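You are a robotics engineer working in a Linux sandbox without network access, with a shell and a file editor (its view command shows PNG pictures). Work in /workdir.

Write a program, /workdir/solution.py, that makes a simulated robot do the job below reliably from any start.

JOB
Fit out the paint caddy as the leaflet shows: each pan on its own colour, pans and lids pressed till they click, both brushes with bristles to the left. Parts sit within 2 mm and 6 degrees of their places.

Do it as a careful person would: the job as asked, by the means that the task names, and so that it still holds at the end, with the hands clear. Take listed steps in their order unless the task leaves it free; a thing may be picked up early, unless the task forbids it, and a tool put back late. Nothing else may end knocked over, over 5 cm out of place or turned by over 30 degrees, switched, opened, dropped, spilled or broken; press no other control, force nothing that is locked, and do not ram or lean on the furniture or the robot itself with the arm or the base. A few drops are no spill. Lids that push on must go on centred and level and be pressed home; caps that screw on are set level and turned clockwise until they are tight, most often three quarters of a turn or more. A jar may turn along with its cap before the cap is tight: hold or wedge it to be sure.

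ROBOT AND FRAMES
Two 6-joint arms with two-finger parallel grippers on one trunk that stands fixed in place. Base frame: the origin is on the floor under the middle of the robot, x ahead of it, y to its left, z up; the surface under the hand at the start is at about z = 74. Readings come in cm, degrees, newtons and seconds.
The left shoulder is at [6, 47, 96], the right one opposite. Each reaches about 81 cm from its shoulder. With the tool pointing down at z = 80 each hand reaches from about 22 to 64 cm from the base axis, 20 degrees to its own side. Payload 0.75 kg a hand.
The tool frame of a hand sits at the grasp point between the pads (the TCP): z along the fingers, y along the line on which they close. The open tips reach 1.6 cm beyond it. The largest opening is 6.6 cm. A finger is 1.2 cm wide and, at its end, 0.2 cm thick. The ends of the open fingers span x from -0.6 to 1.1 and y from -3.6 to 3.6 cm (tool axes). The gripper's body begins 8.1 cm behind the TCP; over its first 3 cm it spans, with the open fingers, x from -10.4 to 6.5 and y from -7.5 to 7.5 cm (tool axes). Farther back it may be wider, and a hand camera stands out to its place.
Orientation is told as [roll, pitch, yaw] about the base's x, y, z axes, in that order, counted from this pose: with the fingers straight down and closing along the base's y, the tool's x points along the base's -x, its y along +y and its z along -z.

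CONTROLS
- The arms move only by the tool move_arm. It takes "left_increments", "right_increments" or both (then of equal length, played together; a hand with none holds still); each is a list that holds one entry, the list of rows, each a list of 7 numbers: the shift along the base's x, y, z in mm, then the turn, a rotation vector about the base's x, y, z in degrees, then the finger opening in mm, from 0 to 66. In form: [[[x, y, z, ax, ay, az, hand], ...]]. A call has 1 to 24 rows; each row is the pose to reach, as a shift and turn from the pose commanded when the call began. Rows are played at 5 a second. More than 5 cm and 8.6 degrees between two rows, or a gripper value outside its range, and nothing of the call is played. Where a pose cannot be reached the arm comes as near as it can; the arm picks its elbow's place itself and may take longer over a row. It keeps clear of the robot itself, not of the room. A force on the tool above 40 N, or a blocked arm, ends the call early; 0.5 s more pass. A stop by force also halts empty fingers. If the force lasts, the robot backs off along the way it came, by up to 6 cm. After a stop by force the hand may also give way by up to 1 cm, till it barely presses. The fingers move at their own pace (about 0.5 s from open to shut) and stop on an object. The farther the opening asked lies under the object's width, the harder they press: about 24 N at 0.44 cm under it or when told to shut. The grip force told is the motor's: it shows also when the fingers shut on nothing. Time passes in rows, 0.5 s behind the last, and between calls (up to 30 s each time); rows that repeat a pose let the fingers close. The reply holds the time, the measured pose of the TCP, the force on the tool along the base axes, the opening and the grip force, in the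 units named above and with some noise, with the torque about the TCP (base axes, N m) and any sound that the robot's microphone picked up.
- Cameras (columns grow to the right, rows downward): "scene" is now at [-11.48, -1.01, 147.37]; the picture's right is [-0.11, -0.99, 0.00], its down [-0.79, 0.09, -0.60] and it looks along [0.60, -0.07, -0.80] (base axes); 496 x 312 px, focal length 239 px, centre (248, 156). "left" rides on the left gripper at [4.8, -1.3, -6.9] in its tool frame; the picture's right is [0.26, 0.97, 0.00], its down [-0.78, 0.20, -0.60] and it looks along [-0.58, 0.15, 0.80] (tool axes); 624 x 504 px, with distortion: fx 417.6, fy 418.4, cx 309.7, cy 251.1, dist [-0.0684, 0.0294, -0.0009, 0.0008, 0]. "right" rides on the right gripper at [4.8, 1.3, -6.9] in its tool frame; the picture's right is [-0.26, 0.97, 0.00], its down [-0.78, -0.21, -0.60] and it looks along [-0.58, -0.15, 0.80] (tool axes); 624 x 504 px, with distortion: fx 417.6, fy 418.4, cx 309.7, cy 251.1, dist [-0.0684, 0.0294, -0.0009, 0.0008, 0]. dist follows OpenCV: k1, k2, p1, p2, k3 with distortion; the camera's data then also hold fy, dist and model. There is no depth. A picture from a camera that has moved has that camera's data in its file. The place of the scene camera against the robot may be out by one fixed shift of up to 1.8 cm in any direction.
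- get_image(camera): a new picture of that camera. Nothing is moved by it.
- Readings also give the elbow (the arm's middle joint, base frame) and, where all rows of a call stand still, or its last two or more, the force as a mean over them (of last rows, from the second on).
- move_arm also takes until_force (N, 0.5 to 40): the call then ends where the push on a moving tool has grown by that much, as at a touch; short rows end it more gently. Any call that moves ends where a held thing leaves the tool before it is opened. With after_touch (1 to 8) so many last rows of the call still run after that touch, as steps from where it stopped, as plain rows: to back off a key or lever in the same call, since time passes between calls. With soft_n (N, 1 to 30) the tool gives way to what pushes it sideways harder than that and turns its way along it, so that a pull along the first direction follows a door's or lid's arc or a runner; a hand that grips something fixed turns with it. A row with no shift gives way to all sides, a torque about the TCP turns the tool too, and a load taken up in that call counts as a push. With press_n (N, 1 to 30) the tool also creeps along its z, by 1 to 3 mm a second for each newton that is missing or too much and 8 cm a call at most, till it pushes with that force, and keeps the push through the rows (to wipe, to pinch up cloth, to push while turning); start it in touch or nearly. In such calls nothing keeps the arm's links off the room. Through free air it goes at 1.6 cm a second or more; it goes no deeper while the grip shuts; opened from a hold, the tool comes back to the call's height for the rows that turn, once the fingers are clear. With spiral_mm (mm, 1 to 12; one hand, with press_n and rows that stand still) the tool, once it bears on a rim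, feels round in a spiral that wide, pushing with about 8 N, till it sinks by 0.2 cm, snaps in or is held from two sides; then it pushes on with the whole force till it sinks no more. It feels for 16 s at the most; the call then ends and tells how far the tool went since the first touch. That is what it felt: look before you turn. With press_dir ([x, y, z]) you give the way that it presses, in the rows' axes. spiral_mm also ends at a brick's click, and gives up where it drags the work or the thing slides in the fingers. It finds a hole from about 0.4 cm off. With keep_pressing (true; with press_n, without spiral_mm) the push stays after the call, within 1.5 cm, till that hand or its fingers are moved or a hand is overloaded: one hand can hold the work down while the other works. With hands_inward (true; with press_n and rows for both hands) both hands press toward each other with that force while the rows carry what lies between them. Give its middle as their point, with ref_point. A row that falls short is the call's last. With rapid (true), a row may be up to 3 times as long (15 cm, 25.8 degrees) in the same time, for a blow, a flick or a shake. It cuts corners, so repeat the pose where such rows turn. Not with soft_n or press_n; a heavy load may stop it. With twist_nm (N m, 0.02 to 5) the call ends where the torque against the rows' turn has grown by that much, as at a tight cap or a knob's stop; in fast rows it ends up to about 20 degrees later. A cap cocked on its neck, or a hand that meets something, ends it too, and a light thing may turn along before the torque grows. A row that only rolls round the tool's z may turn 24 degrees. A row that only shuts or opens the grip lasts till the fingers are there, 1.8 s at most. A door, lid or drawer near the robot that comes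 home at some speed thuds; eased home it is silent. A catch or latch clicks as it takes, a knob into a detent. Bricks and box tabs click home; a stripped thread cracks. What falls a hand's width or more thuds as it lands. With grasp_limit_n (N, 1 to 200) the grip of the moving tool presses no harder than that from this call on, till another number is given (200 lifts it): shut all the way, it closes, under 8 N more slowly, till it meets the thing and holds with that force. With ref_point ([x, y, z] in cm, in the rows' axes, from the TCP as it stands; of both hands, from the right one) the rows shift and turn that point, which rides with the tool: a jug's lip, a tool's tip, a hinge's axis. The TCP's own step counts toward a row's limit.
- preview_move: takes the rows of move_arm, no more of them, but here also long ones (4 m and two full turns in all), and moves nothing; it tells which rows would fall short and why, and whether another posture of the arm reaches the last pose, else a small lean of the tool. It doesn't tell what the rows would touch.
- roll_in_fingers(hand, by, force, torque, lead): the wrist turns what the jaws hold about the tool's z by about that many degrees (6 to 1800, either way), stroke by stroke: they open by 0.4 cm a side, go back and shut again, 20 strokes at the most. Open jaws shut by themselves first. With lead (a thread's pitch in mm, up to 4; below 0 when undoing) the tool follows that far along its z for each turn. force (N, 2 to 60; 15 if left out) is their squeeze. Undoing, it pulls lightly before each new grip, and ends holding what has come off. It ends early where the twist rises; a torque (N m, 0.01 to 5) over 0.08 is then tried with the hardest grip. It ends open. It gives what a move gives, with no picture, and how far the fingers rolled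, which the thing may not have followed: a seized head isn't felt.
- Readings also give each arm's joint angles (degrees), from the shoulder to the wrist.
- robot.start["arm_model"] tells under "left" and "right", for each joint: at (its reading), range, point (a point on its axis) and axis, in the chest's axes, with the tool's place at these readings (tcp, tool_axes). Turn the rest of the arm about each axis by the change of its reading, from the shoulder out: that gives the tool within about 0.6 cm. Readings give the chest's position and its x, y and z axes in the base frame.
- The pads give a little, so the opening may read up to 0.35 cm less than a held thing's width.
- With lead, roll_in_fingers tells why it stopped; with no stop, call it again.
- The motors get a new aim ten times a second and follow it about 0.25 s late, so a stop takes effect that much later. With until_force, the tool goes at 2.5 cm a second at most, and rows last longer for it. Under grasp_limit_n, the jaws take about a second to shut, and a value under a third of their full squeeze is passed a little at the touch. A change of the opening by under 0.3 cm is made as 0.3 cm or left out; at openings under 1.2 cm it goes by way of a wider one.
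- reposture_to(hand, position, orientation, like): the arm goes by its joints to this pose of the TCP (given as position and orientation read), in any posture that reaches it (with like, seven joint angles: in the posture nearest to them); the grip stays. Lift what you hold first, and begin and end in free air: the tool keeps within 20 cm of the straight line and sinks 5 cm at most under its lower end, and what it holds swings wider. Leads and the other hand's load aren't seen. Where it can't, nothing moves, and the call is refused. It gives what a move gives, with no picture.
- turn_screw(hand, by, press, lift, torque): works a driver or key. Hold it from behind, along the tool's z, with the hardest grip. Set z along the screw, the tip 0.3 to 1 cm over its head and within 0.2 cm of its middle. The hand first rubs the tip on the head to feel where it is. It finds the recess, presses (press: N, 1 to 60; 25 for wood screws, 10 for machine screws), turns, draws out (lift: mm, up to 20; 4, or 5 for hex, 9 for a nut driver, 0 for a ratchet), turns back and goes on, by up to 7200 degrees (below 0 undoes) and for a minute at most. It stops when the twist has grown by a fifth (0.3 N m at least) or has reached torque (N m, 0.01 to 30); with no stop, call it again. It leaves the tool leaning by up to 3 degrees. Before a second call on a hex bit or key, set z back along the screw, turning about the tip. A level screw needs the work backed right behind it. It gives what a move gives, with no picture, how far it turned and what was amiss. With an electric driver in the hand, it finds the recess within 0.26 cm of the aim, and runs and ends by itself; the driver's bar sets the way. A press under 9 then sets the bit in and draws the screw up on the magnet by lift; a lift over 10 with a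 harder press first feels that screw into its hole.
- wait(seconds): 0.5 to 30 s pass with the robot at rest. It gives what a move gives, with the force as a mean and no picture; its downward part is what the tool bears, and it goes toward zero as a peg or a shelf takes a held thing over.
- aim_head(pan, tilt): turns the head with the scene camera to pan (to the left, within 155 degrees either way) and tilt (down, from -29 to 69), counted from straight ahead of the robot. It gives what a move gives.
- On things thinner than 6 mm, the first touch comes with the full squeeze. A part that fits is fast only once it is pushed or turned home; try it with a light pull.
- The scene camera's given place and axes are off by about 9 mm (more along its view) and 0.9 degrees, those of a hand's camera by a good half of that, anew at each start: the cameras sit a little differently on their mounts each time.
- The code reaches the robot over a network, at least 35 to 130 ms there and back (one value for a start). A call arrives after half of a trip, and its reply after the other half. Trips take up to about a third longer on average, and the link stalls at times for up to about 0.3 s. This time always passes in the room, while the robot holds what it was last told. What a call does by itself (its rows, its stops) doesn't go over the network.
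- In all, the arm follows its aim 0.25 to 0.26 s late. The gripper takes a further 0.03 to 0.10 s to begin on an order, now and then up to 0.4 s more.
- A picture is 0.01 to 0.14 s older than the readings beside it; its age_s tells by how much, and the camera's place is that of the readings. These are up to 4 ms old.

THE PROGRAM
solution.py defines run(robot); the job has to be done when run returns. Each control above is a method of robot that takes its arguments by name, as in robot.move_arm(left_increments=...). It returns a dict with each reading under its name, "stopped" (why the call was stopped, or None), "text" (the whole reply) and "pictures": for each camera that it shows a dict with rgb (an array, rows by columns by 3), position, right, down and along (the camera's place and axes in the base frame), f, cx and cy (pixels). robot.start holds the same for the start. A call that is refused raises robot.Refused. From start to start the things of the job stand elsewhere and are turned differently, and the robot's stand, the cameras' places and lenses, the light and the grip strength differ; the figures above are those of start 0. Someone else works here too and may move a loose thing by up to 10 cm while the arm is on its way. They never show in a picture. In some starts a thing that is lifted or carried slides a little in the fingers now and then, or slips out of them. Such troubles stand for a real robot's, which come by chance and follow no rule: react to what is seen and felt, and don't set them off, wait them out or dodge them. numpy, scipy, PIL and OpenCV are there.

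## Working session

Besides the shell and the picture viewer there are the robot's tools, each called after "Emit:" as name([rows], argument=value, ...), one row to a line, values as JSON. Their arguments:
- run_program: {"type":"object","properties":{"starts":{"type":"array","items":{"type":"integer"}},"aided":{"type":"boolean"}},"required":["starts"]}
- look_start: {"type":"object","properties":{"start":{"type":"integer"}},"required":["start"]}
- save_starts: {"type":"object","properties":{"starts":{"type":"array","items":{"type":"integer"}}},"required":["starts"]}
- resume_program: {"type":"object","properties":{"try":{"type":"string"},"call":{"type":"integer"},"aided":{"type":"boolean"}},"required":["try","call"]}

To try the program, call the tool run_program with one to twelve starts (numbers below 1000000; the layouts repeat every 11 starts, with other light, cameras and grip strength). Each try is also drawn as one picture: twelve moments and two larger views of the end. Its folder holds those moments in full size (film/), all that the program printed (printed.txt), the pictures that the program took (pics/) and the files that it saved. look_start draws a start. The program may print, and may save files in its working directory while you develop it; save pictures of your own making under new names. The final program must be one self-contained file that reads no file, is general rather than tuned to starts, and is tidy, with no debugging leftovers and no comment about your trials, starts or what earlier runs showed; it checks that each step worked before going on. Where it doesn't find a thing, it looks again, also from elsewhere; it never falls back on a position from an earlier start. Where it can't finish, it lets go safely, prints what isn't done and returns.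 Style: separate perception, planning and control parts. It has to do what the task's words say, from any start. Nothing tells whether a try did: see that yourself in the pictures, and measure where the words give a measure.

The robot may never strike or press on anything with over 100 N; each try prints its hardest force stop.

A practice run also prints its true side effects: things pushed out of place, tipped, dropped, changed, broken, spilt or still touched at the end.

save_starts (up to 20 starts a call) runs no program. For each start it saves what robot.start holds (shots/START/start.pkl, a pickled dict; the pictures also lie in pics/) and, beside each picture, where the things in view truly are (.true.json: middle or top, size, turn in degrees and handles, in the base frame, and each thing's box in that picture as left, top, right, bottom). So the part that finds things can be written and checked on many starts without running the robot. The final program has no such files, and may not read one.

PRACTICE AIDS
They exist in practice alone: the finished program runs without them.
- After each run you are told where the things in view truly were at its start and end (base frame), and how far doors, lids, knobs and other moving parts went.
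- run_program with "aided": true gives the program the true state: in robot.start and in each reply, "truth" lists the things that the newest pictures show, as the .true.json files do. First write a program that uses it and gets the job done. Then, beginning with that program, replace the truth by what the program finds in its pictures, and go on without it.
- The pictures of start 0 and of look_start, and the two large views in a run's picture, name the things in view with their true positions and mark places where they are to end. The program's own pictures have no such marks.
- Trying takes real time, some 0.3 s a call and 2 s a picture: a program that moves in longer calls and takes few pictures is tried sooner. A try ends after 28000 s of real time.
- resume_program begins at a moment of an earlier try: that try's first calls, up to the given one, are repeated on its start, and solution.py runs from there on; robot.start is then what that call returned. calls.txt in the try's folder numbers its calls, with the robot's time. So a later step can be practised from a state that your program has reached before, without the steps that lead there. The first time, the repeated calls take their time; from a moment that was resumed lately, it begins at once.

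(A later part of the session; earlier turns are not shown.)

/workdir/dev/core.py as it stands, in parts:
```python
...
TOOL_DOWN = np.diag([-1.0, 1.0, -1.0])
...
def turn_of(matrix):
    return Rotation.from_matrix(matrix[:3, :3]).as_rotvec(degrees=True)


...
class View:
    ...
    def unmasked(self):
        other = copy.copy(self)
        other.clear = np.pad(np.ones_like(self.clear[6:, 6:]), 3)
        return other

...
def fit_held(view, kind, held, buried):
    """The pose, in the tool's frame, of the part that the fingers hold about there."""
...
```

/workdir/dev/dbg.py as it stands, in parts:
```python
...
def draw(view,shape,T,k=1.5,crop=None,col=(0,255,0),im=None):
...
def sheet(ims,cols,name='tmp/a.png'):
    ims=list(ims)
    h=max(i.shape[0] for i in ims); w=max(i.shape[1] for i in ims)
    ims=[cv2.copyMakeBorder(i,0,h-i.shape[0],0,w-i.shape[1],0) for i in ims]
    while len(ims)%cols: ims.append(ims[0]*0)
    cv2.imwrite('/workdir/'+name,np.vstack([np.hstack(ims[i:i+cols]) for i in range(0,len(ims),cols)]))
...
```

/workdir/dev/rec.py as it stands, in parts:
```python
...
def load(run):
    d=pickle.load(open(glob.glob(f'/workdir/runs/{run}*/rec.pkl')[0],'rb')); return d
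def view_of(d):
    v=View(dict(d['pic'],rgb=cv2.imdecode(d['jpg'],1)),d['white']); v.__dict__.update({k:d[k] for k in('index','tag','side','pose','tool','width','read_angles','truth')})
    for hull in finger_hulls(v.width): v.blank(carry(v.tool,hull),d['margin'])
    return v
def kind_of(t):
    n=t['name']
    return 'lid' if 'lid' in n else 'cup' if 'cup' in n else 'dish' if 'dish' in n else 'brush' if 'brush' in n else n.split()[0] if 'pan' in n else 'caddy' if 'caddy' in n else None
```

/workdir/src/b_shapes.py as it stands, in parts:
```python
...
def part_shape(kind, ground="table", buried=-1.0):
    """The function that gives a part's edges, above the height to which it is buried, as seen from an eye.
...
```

```bash
cd /workdir && cat src/j_job.py dev/harness.py dev/rec.py dev/dbg.py
```

```text
# ======================================================================================
# The job
# ======================================================================================

SIDES = {"left": ((20, 0), (77, 63)), "right": ((20, -61), (77, 2))}


class Job:
    def __init__(self, robot):
        self.robot, self.world = robot, World()
        self.rng = np.random.default_rng(0)
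        self.hands = {side: Hand(Arm(robot, side), self.world) for side in SIDES}
        self.sample_views = {}
        self.busy = None

    def use(self, side):
        """Gives one hand to work with, once the other is out of its way."""
        if self.busy not in (None, side):
            self.park(self.busy)
        self.busy = side
        return self.hands[side]

    def park(self, side):
        hand = self.hands[side]
        hand.travel(parking_pose(hand.arm), WIDE_OPEN)

    def overview(self):
        """Finds the caddy and the leaflet with the head's camera."""
        for hand in self.hands.values():
            hand.arm.move(parking_pose(hand.arm))
        self.robot.aim_head(pan=0, tilt=55)
        picture = self.robot.get_image(camera="scene")["pictures"]["scene"]
        view = View(picture, table_colour(picture["rgb"]))
        self.world.caddy, self.world.leaflet = search_caddy(view)[0], find_leaflet(view)

    def calibrate_arms(self):
        """Shows the caddy to each hand's camera from several postures, and works out where the hands truly are."""
        world, sights = self.world, []
        rough = world.caddy
        for side in SIDES:
            hand, own, guess = self.use(side), [], None
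            for tool in calibration_poses(hand.arm, world, 7, self.rng):
                hand.travel(tool)
                view = hand.arm.look()
                fit = sight_caddy(view, search_caddy(view)[0] if guess is None else guess)
                if fit:
                    own.append((hand.arm, view, fit))
                    guess, _ = calibrate([hand.arm], own, fit.pose if guess is None else guess)
            sights += own
            world.caddy, _ = calibrate([hand.arm for hand in self.hands.values()], sights, world.caddy)
            hand.arm.finger_margin = 6
            self.sample_views[side] = hand.arm.look()
        if world.leaflet is not None:
            world.leaflet = shifted(world.leaflet, world.caddy[:3, 3] - rough[:3, 3])

    def survey(self, side, points):
        hand = self.use(side)
        for tool in survey_poses(hand.arm, self.world, self.sample_views[side], points, self.rng):
            hand.travel(tool, WIDE_OPEN)
            self.world.note(find_parts(hand.arm.look(), self.world.caddy))

    def inspect(self, point, distance=30.0):
        """Looks at a point of the table and round it. Gives the parts that show."""
        hand = self.use(self.busy if abs(point[1]) < 8 else "left" if point[1] > 0 else "right")
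        tool = inspection_pose(hand.arm, self.world, point, distance, self.rng)
        if tool is None:
            return []
        hand.travel(tool, WIDE_OPEN)
        found = find_parts(hand.arm.look(), self.world.caddy, point, 20)
        self.world.note(found)
        return found

    def surplus(self, kind):
        """How many more loose parts of a kind are known than there are open places for."""
        return (sum(part.kind == kind for part in self.world.parts)
                - sum(place.kind == kind for place in PLACES if place not in self.world.filled))

    def recheck_surplus(self):
        for part in sorted(self.world.parts, key=lambda part: part.share):
            if part in self.world.parts and self.surplus(part.kind) > 0:
                self.world.forget(part)
                self.inspect(part.place, 24)

    def take_stock(self, kinds):
        """Looks over the table till all parts of these kinds are known."""
        for attempt in range(4):
            self.recheck_surplus()
            lacking = {place.side for place in PLACES if place.kind in kinds and self.surplus(place.kind) < 0}
            for side in sorted(SIDES if lacking and attempt > 1 else lacking, key=lambda side: side != self.busy):
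                self.survey(side, table_points(*SIDES[side]))

    def close_look(self, hand, part):
        """The part as the hovering hand sees it now, or None if it is not there."""
        world, view = self.world, hand.arm.look()
        found = find_parts(view, world.caddy, part.place, 12)
        world.forget(part)
        world.note(found)
        if not any(other.overlaps(part) for other in found):
            found = self.inspect(part.place, 22)
        return next((other for other in found if other.kind == part.kind and other in world.parts
                     and np.linalg.norm(other.place - part.place) < 1.5), None)

    def pick(self, side, part, final):
        """Takes the part, unless a close look tells that it is elsewhere or cannot be taken so. Gives the grip and the part."""
        hand = self.use(side)
        hand.travel(best_grip([hand.arm], part, self.world, final).backed(HOVER), WIDE_OPEN)
        part = self.close_look(hand, part)
        grip = part and best_grip([hand.arm], part, self.world, final)
        if not grip:
            raise Trouble("a part is not where it was")
        if np.linalg.norm(gap(hand.arm.pose, grip.backed(HOVER)) / (1, 1, 1, 10, 10, 10)) > 2.5:
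            self.use(side).travel(grip.backed(HOVER))
        hand.take(grip, part.kind)
        self.world.forget(part)
        return grip, part

    def move_aside(self, part, way):
        """Moves a part to where it is off the caddy's way and easy to take."""
        final = next(place.side for place in PLACES if place.kind == part.kind)
        for side in sorted(SIDES, key=lambda side: side != final):
            grip = best_grip([self.hands[side].arm], part, self.world, False)
            if grip and free_spot(grip, part, self.hands[final].arm, self.world, way) is not None:
                grip, part = self.pick(side, part, False)
                spot = free_spot(grip, part, self.hands[final].arm, self.world, way)
                self.world.note([self.hands[side].set_down(grip.tool if spot is None else spot, grip.opening)])
                return
        raise Trouble(f"the {part.kind} is out of reach")

    def step_caddy(self):
        """Clears a part off the caddy's way, or draws the caddy along it."""
        world = self.world
        blocking = parts_in_way(world)
        if blocking:
            part = min(blocking, key=lambda part: np.linalg.norm(part.place - self.hands[self.busy].arm.chain.shoulder))
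            return self.move_aside(part, caddy_way(world.caddy))
        drag = best_drag([hand.arm for hand in self.hands.values()], world)
        if drag is None:
            raise Trouble("the caddy is out of reach")
        arm, pinch = drag
        hand = self.use(arm.side)
        hand.travel(world.caddy @ pinch @ pose((0, 0, -HOVER)), WIDE_OPEN)
        hand.sight()
        try:
            hand.drag(pinch)
        finally:
            hand.sight()

    def bring_caddy_home(self):
        for _ in range(30):
            if is_home(self.world.caddy):
                return
            try:
                self.step_caddy()
            except Trouble as trouble:
                print("Trying again:", trouble)

    def fetch(self, place):
        """Takes a part for this place with the grip that puts it in."""
        arm = self.hands[place.side].arm
        for _ in range(8):
            if not any(part.kind == place.kind for part in self.world.parts):
                self.take_stock([place.kind])
            parts = [part for part in self.world.parts if part.kind == place.kind]
            if not parts:
                break
            part = min(parts, key=lambda part: np.linalg.norm(part.place - arm.chain.shoulder))
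            try:
                if best_grip([arm], part, self.world, True):
                    return self.pick(place.side, part, True)[0]
                self.move_aside(part, [self.world.caddy])
            except Trouble as trouble:
                print("Trying again:", trouble)
        raise Trouble(f"no {place.kind} could be taken")

    def prepare(self):
        self.overview()
        self.calibrate_arms()
        self.take_stock([place.kind for place in PLACES])
        self.bring_caddy_home()
"""dev only: run a Job with tracing and checkpoints"""
from rec import *
import traceback
def truths(kind):
    return [t for t in (Rec.now.last.get('truth') or []) if kind_of(t)==kind]
def log(*a): 
    with open('trace.txt','a') as f: print(f'[{Rec.now.n}]',*a,file=f)
def checkpoint(job,name):
    r=job.robot; job.robot=None
    for h in job.hands.values(): h.arm.robot=None; h.arm._reply=h.arm.reply; h.arm.reply={k:v for k,v in h.arm.reply.items() if k!='pictures'}
    try: pickle.dump((r.n,job),open(f'ck_{name}.pkl','wb'))
    finally:
        job.robot=r
        for h in job.hands.values(): h.arm.robot=r; h.arm.reply=h.arm.__dict__.pop('_reply')
    log('CHECKPOINT',name,r.n)
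def restore(robot,run,name):
    n,job=pickle.load(open(f'/workdir/runs/{run}/ck_{name}.pkl','rb')); r=Rec(robot,n); job.robot=r
    for h in job.hands.values(): h.arm.robot=r; h.arm.__dict__.pop('_reply',None)
    return r,job
def trace(cls,name,show=lambda s,a,r:''):
    f=getattr(cls,name)
    def g(s,*a,**k):
        old=Rec.now.tag; Rec.now.tag=name if name not in('watch',) else old
        try: r=f(s,*a,**k)
        except Trouble as e: log(name,'TROUBLE',e); raise
        finally: Rec.now.tag=old
        log(name,show(s,a,r)); return r
    setattr(cls,name,g)
P=lambda p: p and f'{p.kind}({p.place[0]:.1f},{p.place[1]:.1f}) s{p.share:.2f} d{p.distance:.0f}'
CD=lambda c: f'({c[0,3]:.2f},{c[1,3]:.2f},{c[2,3]:.2f},{yaw_of(c):.1f})'
def tc(): return [(t['centre'][:2],t['yaw']) for t in truths('caddy')]
trace(Job,'survey',lambda s,a,r:f'{a[0]} {len(s.world.parts)} parts; off {[(k,s.surplus(k)) for k in {p.kind for p in PLACES} if s.surplus(k)]}')
trace(Job,'inspect',lambda s,a,r:f'{np.round(a[0][:2])} -> {[P(p) for p in r if np.linalg.norm(p.place-a[0])<4]}')
trace(Job,'close_look',lambda s,a,r:f'{P(a[1])} -> {P(r)}')
trace(Hand,'take',lambda s,a,r:f'{a[1]} w{s.width} lean {tilt_of(a[0].tool@np.diag([1,-1,-1,1])):.0f} skew {a[0].skew} off {s.held[:3,3]-a[0].held[:3,3]}')
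trace(Hand,'set_down',lambda s,a,r:P(r))
trace(Hand,'sight',lambda s,a,r:f'{CD(s.world.caddy)} truth {tc()}')
trace(Hand,'drag',lambda s,a,r:f'{s.arm.side} got {CD(s.world.caddy)}')
def _watch(s,a,r):
    o=f'caddy {CD(s.world.caddy)} s{s.caddy_fit.share:.2f} n{s.caddy_fit.count}'
    if s.kind and s.kind!='brush': o+=f' held {s.held[:3,3]} {turn_of(s.held[:3,:3]@TOOL_DOWN).round(1)} s{s.part_fit.share:.2f}'
    if s.kind and getattr(s,'place',None): o+=f' rel {gap(np.eye(4),inverse(s.mouth(s.place))@s.arm.pose@s.held)}'
    if s.kind: o+=f' T{[(t["foot_top_z"][0],t["tilt"]) for t in truths(s.kind) if np.linalg.norm(t["centre"]-s.arm.pose[:3,3])<4]}'
    return o
trace(Hand,'watch',_watch)
_play=Arm.play
def play(s,c):
    try: _play(s,c)
    finally:
        e=[x for x in extra(s.reply) if 'picture' not in x]
        if e or s.reply['stopped']: log('   TEXT',s.reply['stopped'],e)
Arm.play=play
trace(Hand,'press',lambda s,a,r:f'{a[1]} {r} F{s.arm.reply[s.arm.side+"_wrist_force"]} rel {gap(np.eye(4),inverse(s.world.caddy@a[0].pose)@s.arm.pose@s.held)}')
trace(Hand,'enter',lambda s,a,r:f'{s.kind} {a[1]} {r} sunk {s.sunk(a[0]):.2f}')
"""dev only: logging robot wrapper, view store, checkpoints"""
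import sys,time,pickle,json,glob,os; sys.path.insert(0,'/workdir/dev')
import core
from core import *
cv2.setNumThreads(1)
np.set_printoptions(precision=2,suppress=True,linewidth=220)
def extra(o): return [x for x in o['text'].split('\n') if x and not x.startswith(('t:','left_','right_','chest','head','left joints','right joints'))]
class Rec:
    now=None
    def __init__(s,robot,first=0): s.r=robot; s.start=robot.start; s.Refused=robot.Refused; s.log=[]; s.views=[]; s.n=first; s.tag=''; s.known={}; s.last=robot.start; Rec.now=s; s.note(robot.start)
    def note(s,o):
        if 'truth' in o: s.truth=o['truth']
        for t in o.get('truth',[]): s.known[(t['name'],round(t['centre'][0]),round(t['centre'][1]))]=t
    def __getattr__(s,n):
        if n.startswith('__') or n=='truth': raise AttributeError(n)
        def f(**kw):
            t=time.time(); o=getattr(s.r,n)(**kw); s.n+=1; s.note(o); s.last=o
            s.log.append((s.n,n,kw,{k:v for k,v in o.items() if k!='pictures'},time.time()-t)); 
            if n=='get_image': s.pic=o['pictures'][kw['camera']]
            return o
        return f
    def save(s,**more): pickle.dump(dict(log=s.log,views=s.views,known=list(s.known.values()),start={k:v for k,v in s.start.items() if k!='pictures'},**more),open('rec.pkl','wb'))
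_look=Arm.look
def look(self):
    v=_look(self); r=Rec.now
    if r:
        v.index=r.n
        r.views.append(dict(index=r.n,tag=r.tag,side=self.side,pose=v.pose,tool=v.tool,width=self.width,white=self.white,read_angles=v.read_angles,margin=self.finger_margin,truth=r.last.get('truth'),
            pic={k:x for k,x in r.pic.items() if k!='rgb'},jpg=cv2.imencode('.png',r.pic['rgb'])[1]))
    return v
Arm.look=look
def load(run):
    d=pickle.load(open(glob.glob(f'/workdir/runs/{run}*/rec.pkl')[0],'rb')); return d
def view_of(d):
    v=View(dict(d['pic'],rgb=cv2.imdecode(d['jpg'],1)),d['white']); v.__dict__.update({k:d[k] for k in('index','tag','side','pose','tool','width','read_angles','truth')})
    for hull in finger_hulls(v.width): v.blank(carry(v.tool,hull),d['margin'])
    return v
def kind_of(t):
    n=t['name']
    return 'lid' if 'lid' in n else 'cup' if 'cup' in n else 'dish' if 'dish' in n else 'brush' if 'brush' in n else n.split()[0] if 'pan' in n else 'caddy' if 'caddy' in n else None
from core import *
import pickle
np.set_printoptions(precision=2,suppress=True,linewidth=220)
def draw(view,shape,T,k=1.5,crop=None,col=(0,255,0),im=None):
    if im is None:
        im=np.clip(view.rgb,0,255).astype(np.uint8).copy(); im[view.clear==0]=im[view.clear==0]//2+np.uint8([0,0,50])
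        im=cv2.resize(im,None,fx=k,fy=k,interpolation=cv2.INTER_CUBIC)[:,:,::-1].copy()
    if shape is not None:
        e=shape(carry(inverse(T),view.eye)).moved(T)
        if len(e.points):
            px,n=edge_lines(view,e); off,ok=find_edges(view,e,px,n,2); sh=view.shows(px)
            for p,o,f,s in zip(px,off,ok,sh):
                if np.abs(p).max()<5000: cv2.circle(im,tuple((((p+.5)*k-.5)*16).round().astype(int)),16,(255,255,0) if not s else col if f and abs(o)<1.2 else (0,0,255),-1,cv2.LINE_AA,4)
    return im
def sheet(ims,cols,name='tmp/a.png'):
    ims=list(ims)
    h=max(i.shape[0] for i in ims); w=max(i.shape[1] for i in ims)
    ims=[cv2.copyMakeBorder(i,0,h-i.shape[0],0,w-i.shape[1],0) for i in ims]
    while len(ims)%cols: ims.append(ims[0]*0)
    cv2.imwrite('/workdir/'+name,np.vstack([np.hstack(ims[i:i+cols]) for i in range(0,len(ims),cols)]))
def toolpose(o,side): return pose(o[side+'_position'],Rotation.from_euler('xyz',o[side+'_orientation'],degrees=True).as_matrix()@TOOL_DOWN)
```

```bash
cd /workdir && for s in 0 7 5; do echo "== $s"; sed -n '/CHECKPOINT home/,$p' runs/021_start$s/trace.txt | cut -c1-260 | head -48; done
```

```text
== 0
[102] CHECKPOINT home 102
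[105] close_look white(47.6,34.0) s0.67 d45 -> white(47.4,34.0) s1.00 d18
[109] take white w3.11 lean 0 skew 0 off [-0.01  0.   -0.05]
[109] CHECKPOINT held0 109
[111] watch caddy (34.07,1.35,75.67,-93.6) s0.96 n278 held [0.13 0.14 2.42] [-0.1  1.9 -0.1] s0.83 rel [-0.33 -0.16  1.29 -3.49  6.67 -0.15] T[(77.0, 6)]
[114] watch caddy (34.22,1.26,75.78,-93.4) s0.89 n269 held [0.03 0.18 2.54] [-0.1  0.9 -0.1] s0.83 rel [-0.06 -0.08 -0.38 -3.6   4.05 -0.19] T[(75.7, 5)]
[114] enter white [1. 1.] True sunk 0.21
[115] press 9.0 False F[2.5, -2.1, 8.8] rel [ 0.04  0.01  0.06  0.02 -0.1   0.21]
[116] press 12.0 False F[-2.4, 1.2, 4.8] rel [ 0.04 -0.01  0.04  0.03 -0.19 -0.19]
[117] press 15.0 False F[-0.1, -1.0, 5.3] rel [ 0.   -0.01 -0.04 -0.07 -0.09 -0.19]
[118] press 18.0 False F[0.9, -0.9, 3.7] rel [-0.03 -0.06 -0.17  0.04  0.   -0.29]
[119] press 21.0 False F[-2.8, 2.5, 2.5] rel [-0.26 -0.27 -0.43 -0.55  0.43  0.22]
[121] watch caddy (34.16,1.26,75.76,-93.6) s0.89 n308 held [0.04 0.14 1.85] [ 0.1 -2.1 -0. ] s0.79 rel [-0.36 -0.29  1.91 -0.73 -2.63  0.11] T[(77.9, 1)]
[127] watch caddy (34.20,1.26,75.77,-93.6) s0.77 n284 held [-0.06  0.17  1.93] [ 0.2 -4.  -0. ] s0.90 rel [ 0.1   0.01 -0.19  2.37 -6.11  0.13] T[(75.8, 3)]
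[127] enter white [-1. -1.] False sunk 0.01
[129] watch caddy (34.16,1.27,75.81,-93.6) s0.78 n320 held [0.04 0.16 1.91] [0.3 2.9 0.2] s0.86 rel [0.13 0.11 1.12 2.7  0.4  0.11] T[(77.1, 3)]
[133] watch caddy (34.16,1.27,75.75,-93.6) s0.76 n265 held [-0.04  0.19  2.  ] [ 0.1  1.8 -0.1] s0.96 rel [-0.17  0.18 -0.25  3.48  4.23  0.52] T[(75.7, 5)]
[133] enter white [ 1. -1.] False sunk 0.08
[135] watch caddy (34.16,1.27,75.78,-93.6) s0.79 n289 held [0.07 0.18 1.89] [ 0.2  3.2 -0. ] s0.87 rel [-0.28  0.15  1.09  3.57  5.64  0.37] T[(77.0, 5)]
[139] watch caddy (34.18,1.29,75.80,-93.5) s0.86 n375 held [-0.    0.16  1.95] [ 0.2  2.4 -0.2] s0.90 rel [ 0.26 -0.3  -0.28 -3.83 -5.52  0.11] T[(75.6, 8)]
[139] enter white [-1.  1.] False sunk 0.08
[141] watch caddy (34.16,1.27,75.77,-93.5) s0.87 n379 held [0.05 0.16 1.91] [ 0.   3.2 -0. ] s0.84 rel [ 0.16 -0.47  0.92 -4.14 -4.6  -0.09] T[(76.8, 8)]
[144] watch caddy (34.19,1.29,75.78,-93.5) s0.89 n266 held [-0.01  0.18  1.97] [-0.2  2.3 -0.2] s0.85 rel [ 0.03 -0.02 -0.36 -2.73  3.48  0.03] T[(75.7, 3)]
[144] enter white [1. 1.] True sunk 0.22
[145] press 9.0 False F[-1.4, 0.3, 11.4] rel [ 0.06 -0.02  0.12 -0.06 -0.01  0.24]
[146] press 12.0 False F[-1.2, 1.2, 10.9] rel [ 0.06 -0.02  0.13  0.04 -0.02  0.14]
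[147] press 15.0 False F[-1.6, 1.2, 8.8] rel [ 0.06 -0.02  0.13 -0.06 -0.11  0.24]
[148]    TEXT stopped in row 9 (left hand): the force on the tool passed its limit at 41 N (the readings are from after the stop); the commanded pose is now the measured one ['stops so far: 1, the hardest at 41 N', 'stopped in row 9 (left hand): the force on t
[148] press TROUBLE the left arm was stopped in row 9 (left hand): the force on the tool passed its limit at 41 N (the readings are from after the stop); the commanded pose is now the measured one
[148] Traceback (most recent call last):
  File "solution.py", line 9, in run
    h.put_in(pl); h.let_go(h.width+1.0); w.filled.append(pl); v=h.watch(); f=fit_placed(v,w.caddy,pl)
    ~~~~~~~~^^^^
  File "/workdir/dev/core.py", line 1668, in put_in
    if any(self.press(place, push) for push in FIRM_PUSHES):
       ~~~^^^^^^^^^^^^^^^^^^^^^^^^^^^^^^^^^^^^^^^^^^^^^^^^^
  File "/workdir/dev/core.py", line 1668, in <genexpr>
    if any(self.press(place, push) for push in FIRM_PUSHES):
           ~~~~~~~~~~^^^^^^^^^^^^^
  File "/workdir/dev/harness.py", line 24, in g
    try: r=f(s,*a,**k)
           ~^^^^^^^^^^
  File "/workdir/dev/core.py", line 1650, in press
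    arm.follow(path, None, downward(pushes), self.held[:3, 3])
    ~~~~~~~~~~^^^^^^^^^^^^^^^^^^^^^^^^^^^^^^^^^^^^^^^^^^^^^^^^
  File "/workdir/dev/core.py", line 1059, in follow
    self.play(part)
    ~~~~~~~~~^^^^^^
== 7
[150] CHECKPOINT home 150
[152] close_look white(53.1,32.8) s1.00 d36 -> white(53.1,32.9) s1.00 d18
[155] take white w3.1 lean 0 skew 0 off [-0.04  0.   -0.03]
[155] CHECKPOINT held0 155
[158] watch caddy (34.56,1.66,75.82,-87.7) s0.94 n298 held [-0.04  0.06  2.39] [ 0.   2.4 -0.1] s0.83 rel [ 0.06 -0.33  1.27 -3.32  7.6   0.26] T[(77.1, 6)]
[161] watch caddy (34.53,1.65,75.82,-87.6) s0.96 n246 held [-0.15  0.07  2.53] [-0.3  1.3 -0.2] s0.96 rel [-0.    0.03 -0.4  -2.82  3.63  0.39] T[(75.7, 4)]
[161] enter white [1. 1.] True sunk 0.26
[162] press 9.0 False F[-1.0, 0.8, 7.9] rel [ 0.12  0.04 -0.    0.14 -0.08  0.15]
[163] press 12.0 False F[2.2, -2.3, 7.0] rel [ 0.12  0.03 -0.    0.03 -0.17 -0.15]
[164] press 15.0 False F[5.9, -5.2, 6.4] rel [ 0.14  0.02 -0.05  0.23 -0.18 -0.15]
[165] press 18.0 False F[-2.0, 0.5, 2.2] rel [ 0.1  -0.01 -0.2  -0.08 -0.27  0.04]
[166] press 21.0 False F[4.7, -4.8, -0.1] rel [ 0.09  0.   -0.47  0.13 -0.08  0.05]
[168] watch caddy (34.51,1.69,75.84,-87.5) s0.92 n303 held [-0.06  0.07  2.52] [-0.4 23.4 -0.3] s0.68 rel [ 0.05  0.03  1.18  0.32 21.87 -0.02] T[(77.4, 17)]
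[171] watch caddy (34.51,1.67,75.87,-87.5) s0.77 n279 held [-0.07  0.1   2.25] [-0.2 21.3 -0.5] s0.90 rel [-0.3  -0.18 -0.09  1.96 -6.09  0.33] T[(75.8, 8)]
[171] enter white [-1. -1.] False sunk -0.07
[173] watch caddy (34.51,1.67,75.88,-87.5) s0.86 n313 held [0.02 0.08 2.13] [-0.1 17.5 -0.3] s0.71 rel [-0.48 -0.22  1.1   1.73 -9.76  0.21] T[(76.9, 7)]
[176] watch caddy (34.58,1.52,75.69,-87.6) s0.89 n343 held [-0.03  0.08  2.2 ] [ 0.1 20.3 -0.4] s0.92 rel [-0.23 -0.02 -0.18  2.77  8.28  0.36] T[(75.6, 8)]
[176] enter white [ 1. -1.] False sunk -0.05
[178] watch caddy (34.53,1.60,75.77,-87.6) s0.85 n328 held [-0.02  0.07  2.18] [ 0.1 20.4 -0.3] s0.84 rel [-0.19  0.11  0.91  2.75  8.49  0.3 ] T[(76.7, 8)]
[183] watch caddy (34.54,1.68,75.85,-87.5) s0.83 n323 held [-0.03  0.08  2.19] [ 0.1 16.6  0.2] s0.92 rel [ 0.39 -0.23 -0.21 -2.32 -8.5  -1.03] T[(75.6, 6)]
[183] enter white [-1.  1.] False sunk 0.00
[185] watch caddy (34.51,1.67,75.86,-87.5) s0.88 n339 held [0.02 0.06 2.12] [ 0.6 17.3  0. ] s0.75 rel [ 0.39 -0.16  1.22 -2.48 -7.75 -1.06] T[(77.0, 6)]
[190] watch caddy (34.50,1.67,75.83,-87.4) s0.89 n354 held [-0.02  0.07  2.17] [ 0.6 20.4 -0. ] s0.94 rel [ 0.02 -0.01 -0.32 -3.12  7.85 -0.28] T[(75.6, 8)]
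[190] enter white [1. 1.] True sunk 0.10
[191] press 9.0 False F[-3.6, 2.3, 9.7] rel [ 0.02  0.04  0.24 -0.31 -0.32  0.54]
[192] press 12.0 False F[-2.7, 2.5, 10.3] rel [ 0.01  0.04  0.24 -0.21 -0.23  0.77]
[193] press 15.0 False F[-0.3, 1.7, 13.4] rel [ 0.02  0.05  0.23 -0.31 -0.32  0.84]
[194]    TEXT stopped in row 10 (left hand): the force on the tool passed its limit at 43 N (the readings are from after the stop); the commanded pose is now the measured one ['stops so far: 1, the hardest at 43 N', 'stopped in row 10 (left hand): the force on
[194] press TROUBLE the left arm was stopped in row 10 (left hand): the force on the tool passed its limit at 43 N (the readings are from after the stop); the commanded pose is now the measured one
[194] Traceback (most recent call last):
  File "solution.py", line 9, in run
    h.put_in(pl); h.let_go(h.width+1.0); w.filled.append(pl); v=h.watch(); f=fit_placed(v,w.caddy,pl)
    ~~~~~~~~^^^^
  File "/workdir/dev/core.py", line 1668, in put_in
    if any(self.press(place, push) for push in FIRM_PUSHES):
       ~~~^^^^^^^^^^^^^^^^^^^^^^^^^^^^^^^^^^^^^^^^^^^^^^^^^
  File "/workdir/dev/core.py", line 1668, in <genexpr>
    if any(self.press(place, push) for push in FIRM_PUSHES):
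           ~~~~~~~~~~^^^^^^^^^^^^^
  File "/workdir/dev/harness.py", line 24, in g
    try: r=f(s,*a,**k)
           ~^^^^^^^^^^
  File "/workdir/dev/core.py", line 1650, in press
    arm.follow(path, None, downward(pushes), self.held[:3, 3])
    ~~~~~~~~~~^^^^^^^^^^^^^^^^^^^^^^^^^^^^^^^^^^^^^^^^^^^^^^^^
  File "/workdir/dev/core.py", line 1059, in follow
    self.play(part)
    ~~~~~~~~~^^^^^^
== 5
[155] CHECKPOINT home 155
[157] close_look white(47.4,31.1) s0.84 d47 -> white(47.4,31.2) s1.00 d18
[160] take white w3.09 lean 0 skew 0 off [-0.08  0.   -0.05]
[160] CHECKPOINT held0 160
[162] watch caddy (34.23,1.60,75.78,-89.2) s0.84 n218 held [-0.04 -0.05  2.31] [ 0.   0.8 -0.1] s0.79 rel [ 0.03 -0.13  1.45 -3.37  5.57 -0.04] T[(77.1, 6)]
[165] watch caddy (34.23,1.59,75.79,-89.1) s0.73 n189 held [ 0.06 -0.04  2.32] [-0.2  3.7 -0.4] s0.90 rel [-0.09 -0.05 -0.4  -3.05  7.45  0.3 ] T[(75.3, 5)]
[165] enter white [1. 1.] True sunk 0.19
[166]    TEXT None ['heard: snap']
[166] press 9.0 True F[1.0, -2.1, 8.2] rel [ 0.05 -0.   -0.09  0.02 -0.37 -0.02]
[169] watch caddy (34.25,1.59,75.84,-89.1) s0.92 n493
[169] PLACED white [-0.02 -0.02  0.09 -0.13  0.09 -0.11] 1.00 [([75.3, 76.9], 0)]
[169] CHECKPOINT done0 169
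[171] close_look yellow(21.0,23.4) s0.83 d52 -> yellow(21.3,23.5) s0.98 d18
[174] take yellow w3.09 lean 0 skew 0 off [ 0.02  0.   -0.1 ]
[174] CHECKPOINT held1 174
[176] watch caddy (34.21,1.61,75.81,-89.2) s0.85 n270 held [ 0.35 -0.07  2.2 ] [-0.1  0.5 -0.5] s1.00 rel [-0.38 -0.48  1.63 -3.13  5.95  0.32] T[(77.2, 7)]
[181] watch caddy (34.24,1.60,75.79,-89.1) s0.76 n215 held [ 0.38 -0.07  2.18] [-0.   0.8 -0.4] s1.00 rel [-0.07 -0.01 -0.34 -3.27  5.1  -0.1 ] T[(75.3, 6)]
[181] enter yellow [1. 1.] True sunk 0.16
[182]    TEXT None ['heard: snap']
[182] press 9.0 True F[-2.7, 2.5, 10.8] rel [-0.05 -0.02 -0.   -0.2   0.02 -0.22]
[185] watch caddy (34.23,1.60,75.80,-89.2) s0.93 n523
[185] PLACED yellow [ 0.03  0.01 -0.04  0.19  0.39 -0.05] 1.00 [([75.3, 76.9], 0)]
[185] CHECKPOINT done1 185
[187] close_look orange(43.3,37.6) s0.89 d20 -> orange(43.3,37.5) s1.00 d18
[190] take orange w3.09 lean 0 skew 0 off [-0.05  0.   -0.05]
[190] CHECKPOINT held2 190
[192] watch caddy (34.25,1.58,75.80,-89.2) s0.84 n270 held [ 0.17 -0.07  2.32] [ 0.3  0.1 -0.7] s1.00 rel [-0.18 -0.25  1.73 -3.35  4.91  0.92] T[(77.3, 6)]
[196] watch caddy (34.27,1.59,75.79,-89.3) s0.79 n216 held [ 0.19 -0.08  2.3 ] [ 0.4  0.3 -0.7] s1.00 rel [-0.07 -0.02 -0.33 -3.47  4.97  0.13] T[(75.3, 6)]
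[196] enter orange [1. 1.] True sunk 0.15
[197]    TEXT None ['heard: snap']
[197] press 9.0 True F[-4.3, 5.2, 8.5] rel [-0.05 -0.04 -0.01 -0.21  0.06  0.12]
[200] watch caddy (34.26,1.58,75.82,-89.2) s0.94 n498
[200] PLACED orange [ 0.02  0.01 -0.02  0.21  0.27  0.14] 1.00 [([75.3, 76.9], 0)]
[200] CHECKPOINT done2 200
[202] close_look red(51.1,17.3) s1.00 d20 -> red(51.0,17.2) s1.00 d18
[206] take red w3.09 lean 0 skew 0 off [ 0.01  0.   -0.12]
[206] CHECKPOINT held3 206
[208] watch caddy (34.28,1.60,75.78,-89.3) s0.80 n259 held [ 0.39 -0.07  2.5 ] [ 0.1 -1.7 -0.5] s1.00 rel [-0.39 -0.58  1.12 -3.28  3.34  0.16] T[(76.6, 5)]
[213] watch caddy (34.28,1.59,75.75,-89.3) s0.82 n210 held [ 0.41 -0.08  2.49] [ 0.1 -1.4 -0.6] s1.00 rel [-0.11 -0.06 -0.3  -3.67  5.16 -0.19] T[(75.3, 6)]
[213] enter red [1. 1.] True sunk 0.11
[214]    TEXT None ['heard: snap']
[214] press 9.0 True F[-3.9, 4.9, 9.2] rel [-0.07 -0.04  0.02 -0.32  0.32 -0.21]
[217] watch caddy (34.27,1.59,75.80,-89.2) s0.90 n418
[217] PLACED red [ 0.    0.    0.01  0.21  0.36 -0.31] 1.00 [([75.3, 76.9], 0)]
[217] CHECKPOINT done3 217
[219] close_look pink(63.0,37.4) s1.00 d46 -> pink(62.9,37.3) s1.00 d18
[224] take pink w3.09 lean 0 skew 0 off [ 0.07  0.   -0.05]
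[224] CHECKPOINT held4 224
```

```bash
cd /workdir && cat > tmp/w1.py <<'E'
import sys; sys.path.insert(0,'dev')
from rec import *; from dbg import *
ims=[]
for run,idx in (('021_start0',(111,114)),('021_start7',(158,161)),('021_start5',(162,165))):
    d=load(run)
    for v in d['views']:
        if v['index'] in idx:
            vw=view_of(v)
            print(run,v['index'],[(t['name'],t['centre'],t.get('yaw'),t.get('tilt'),t.get('foot_top_z')) for t in v['truth'] if kind_of(t) in('white','caddy')], vw.tool[:3,3], turn_of(vw.tool[:3,:3]@TOOL_DOWN))
            im=np.clip(vw.rgb,0,255).astype(np.uint8)[:,:,::-1]
            ims.append(cv2.resize(im[130:450,130:450],None,fx=1.6,fy=1.6,interpolation=cv2.INTER_CUBIC))
sheet([ims[i] for i in (0,2,4,1,3,5)],3)
E
python tmp/w1.py
```

```text
021_start0 111 [('paint caddy', [33.9, 1.5, 75.6], -93.0, 0, [74.0, 77.1]), ('white paint pan', [40.1, 15.1, 78.0], 86.0, 6, [77.0, 79.0])] [40.47 14.26 79.37] [  1.06   7.06 -93.67]
021_start0 114 [('paint caddy', [33.9, 1.5, 75.6], -93.0, 0, [74.0, 77.2]), ('white paint pan', [40.3, 14.8, 76.6], 87.0, 5, [75.7, 77.6])] [40.68 14.08 78.01] [ -0.26   5.13 -93.39]
021_start7 158 [('paint caddy', [34.7, 1.7, 75.6], -88.0, 0, [74.0, 77.1]), ('white paint pan', [39.8, 15.2, 78.1], 93.0, 6, [77.1, 79.0])] [39.86 14.98 79.45] [  1.3    6.58 -87.33]
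021_start7 161 [('paint caddy', [34.7, 1.7, 75.6], -88.0, 0, [74.0, 77.2]), ('white paint pan', [40.1, 15.4, 76.6], 93.0, 4, [75.7, 77.5])] [40.13 15.25 78.01] [ -0.63   4.17 -87.3 ]
021_start5 162 [('paint caddy', [34.4, 1.5, 75.6], -89.0, 0, [74.0, 77.1]), ('white paint pan', [40.0, 14.9, 78.1], 91.0, 6, [77.1, 79.0])] [40.1  14.73 79.51] [  0.98   6.21 -89.26]
021_start5 165 [('paint caddy', [34.4, 1.5, 75.6], -89.0, 0, [74.0, 77.1]), ('white paint pan', [40.1, 15.0, 76.2], 91.0, 5, [75.3, 77.2])] [40.17 14.77 77.68] [  0.37   5.37 -89.03]
```

View /workdir/tmp/a.png

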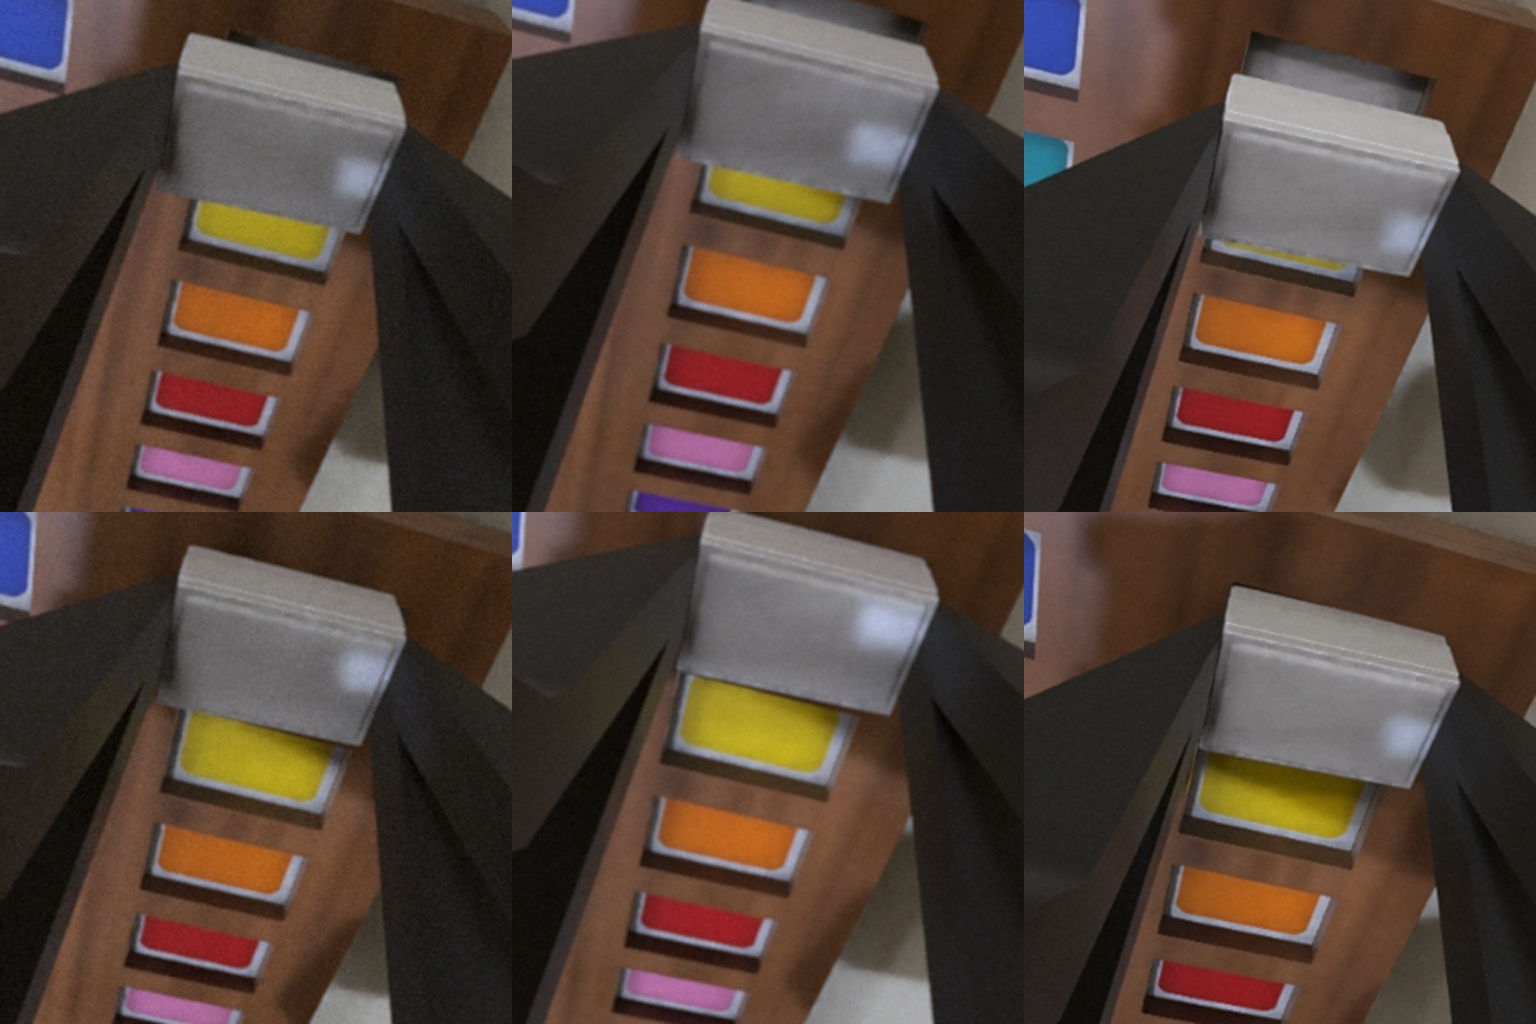

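```bash
cd /workdir && cat > tmp/w2.py <<'E'
import sys; sys.path.insert(0,'dev')
from rec import *; from dbg import *
ims=[]
for run,idx in (('021_start0',(111,114)),('021_start7',(158,161)),('021_start5',(162,165))):
    d=load(run); n,job=pickle.load(open(f'runs/{run}/ck_held0.pkl','rb')); held=job.hands['left'].held
    for v in d['views']:
        if v['index'] in idx:
            vw=view_of(v); b=-1 if v['index']==idx[0] else 0.6
            f=fit_held(vw,'white',held,b); held=f.pose
            print(run,held[:3,3],turn_of(held[:3,:3]@TOOL_DOWN),f.share)
            im=draw(vw.unmasked(),part_shape('white',None,b),vw.tool@held,k=2.6)
            ims.append(im[int(110*2.6):int(310*2.6),int(205*2.6):int(425*2.6)])
sheet([ims[i] for i in (0,2,4,1,3,5)],3)
E
python tmp/w2.py
```

```text
021_start0 [0.13 0.14 2.42] [-0.06  1.93 -0.12] 0.8253968253968254
021_start0 [0.03 0.18 2.54] [-0.1   0.95 -0.1 ] 0.8333333333333334
021_start7 [-0.04  0.06  2.39] [ 0.02  2.44 -0.11] 0.8253968253968254
021_start7 [-0.15  0.07  2.53] [-0.35  1.35 -0.18] 0.9583333333333334
021_start5 [-0.04 -0.05  2.31] [ 0.02  0.82 -0.14] 0.7936507936507936
021_start5 [ 0.06 -0.04  2.32] [-0.22  3.69 -0.37] 0.8958333333333334
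```

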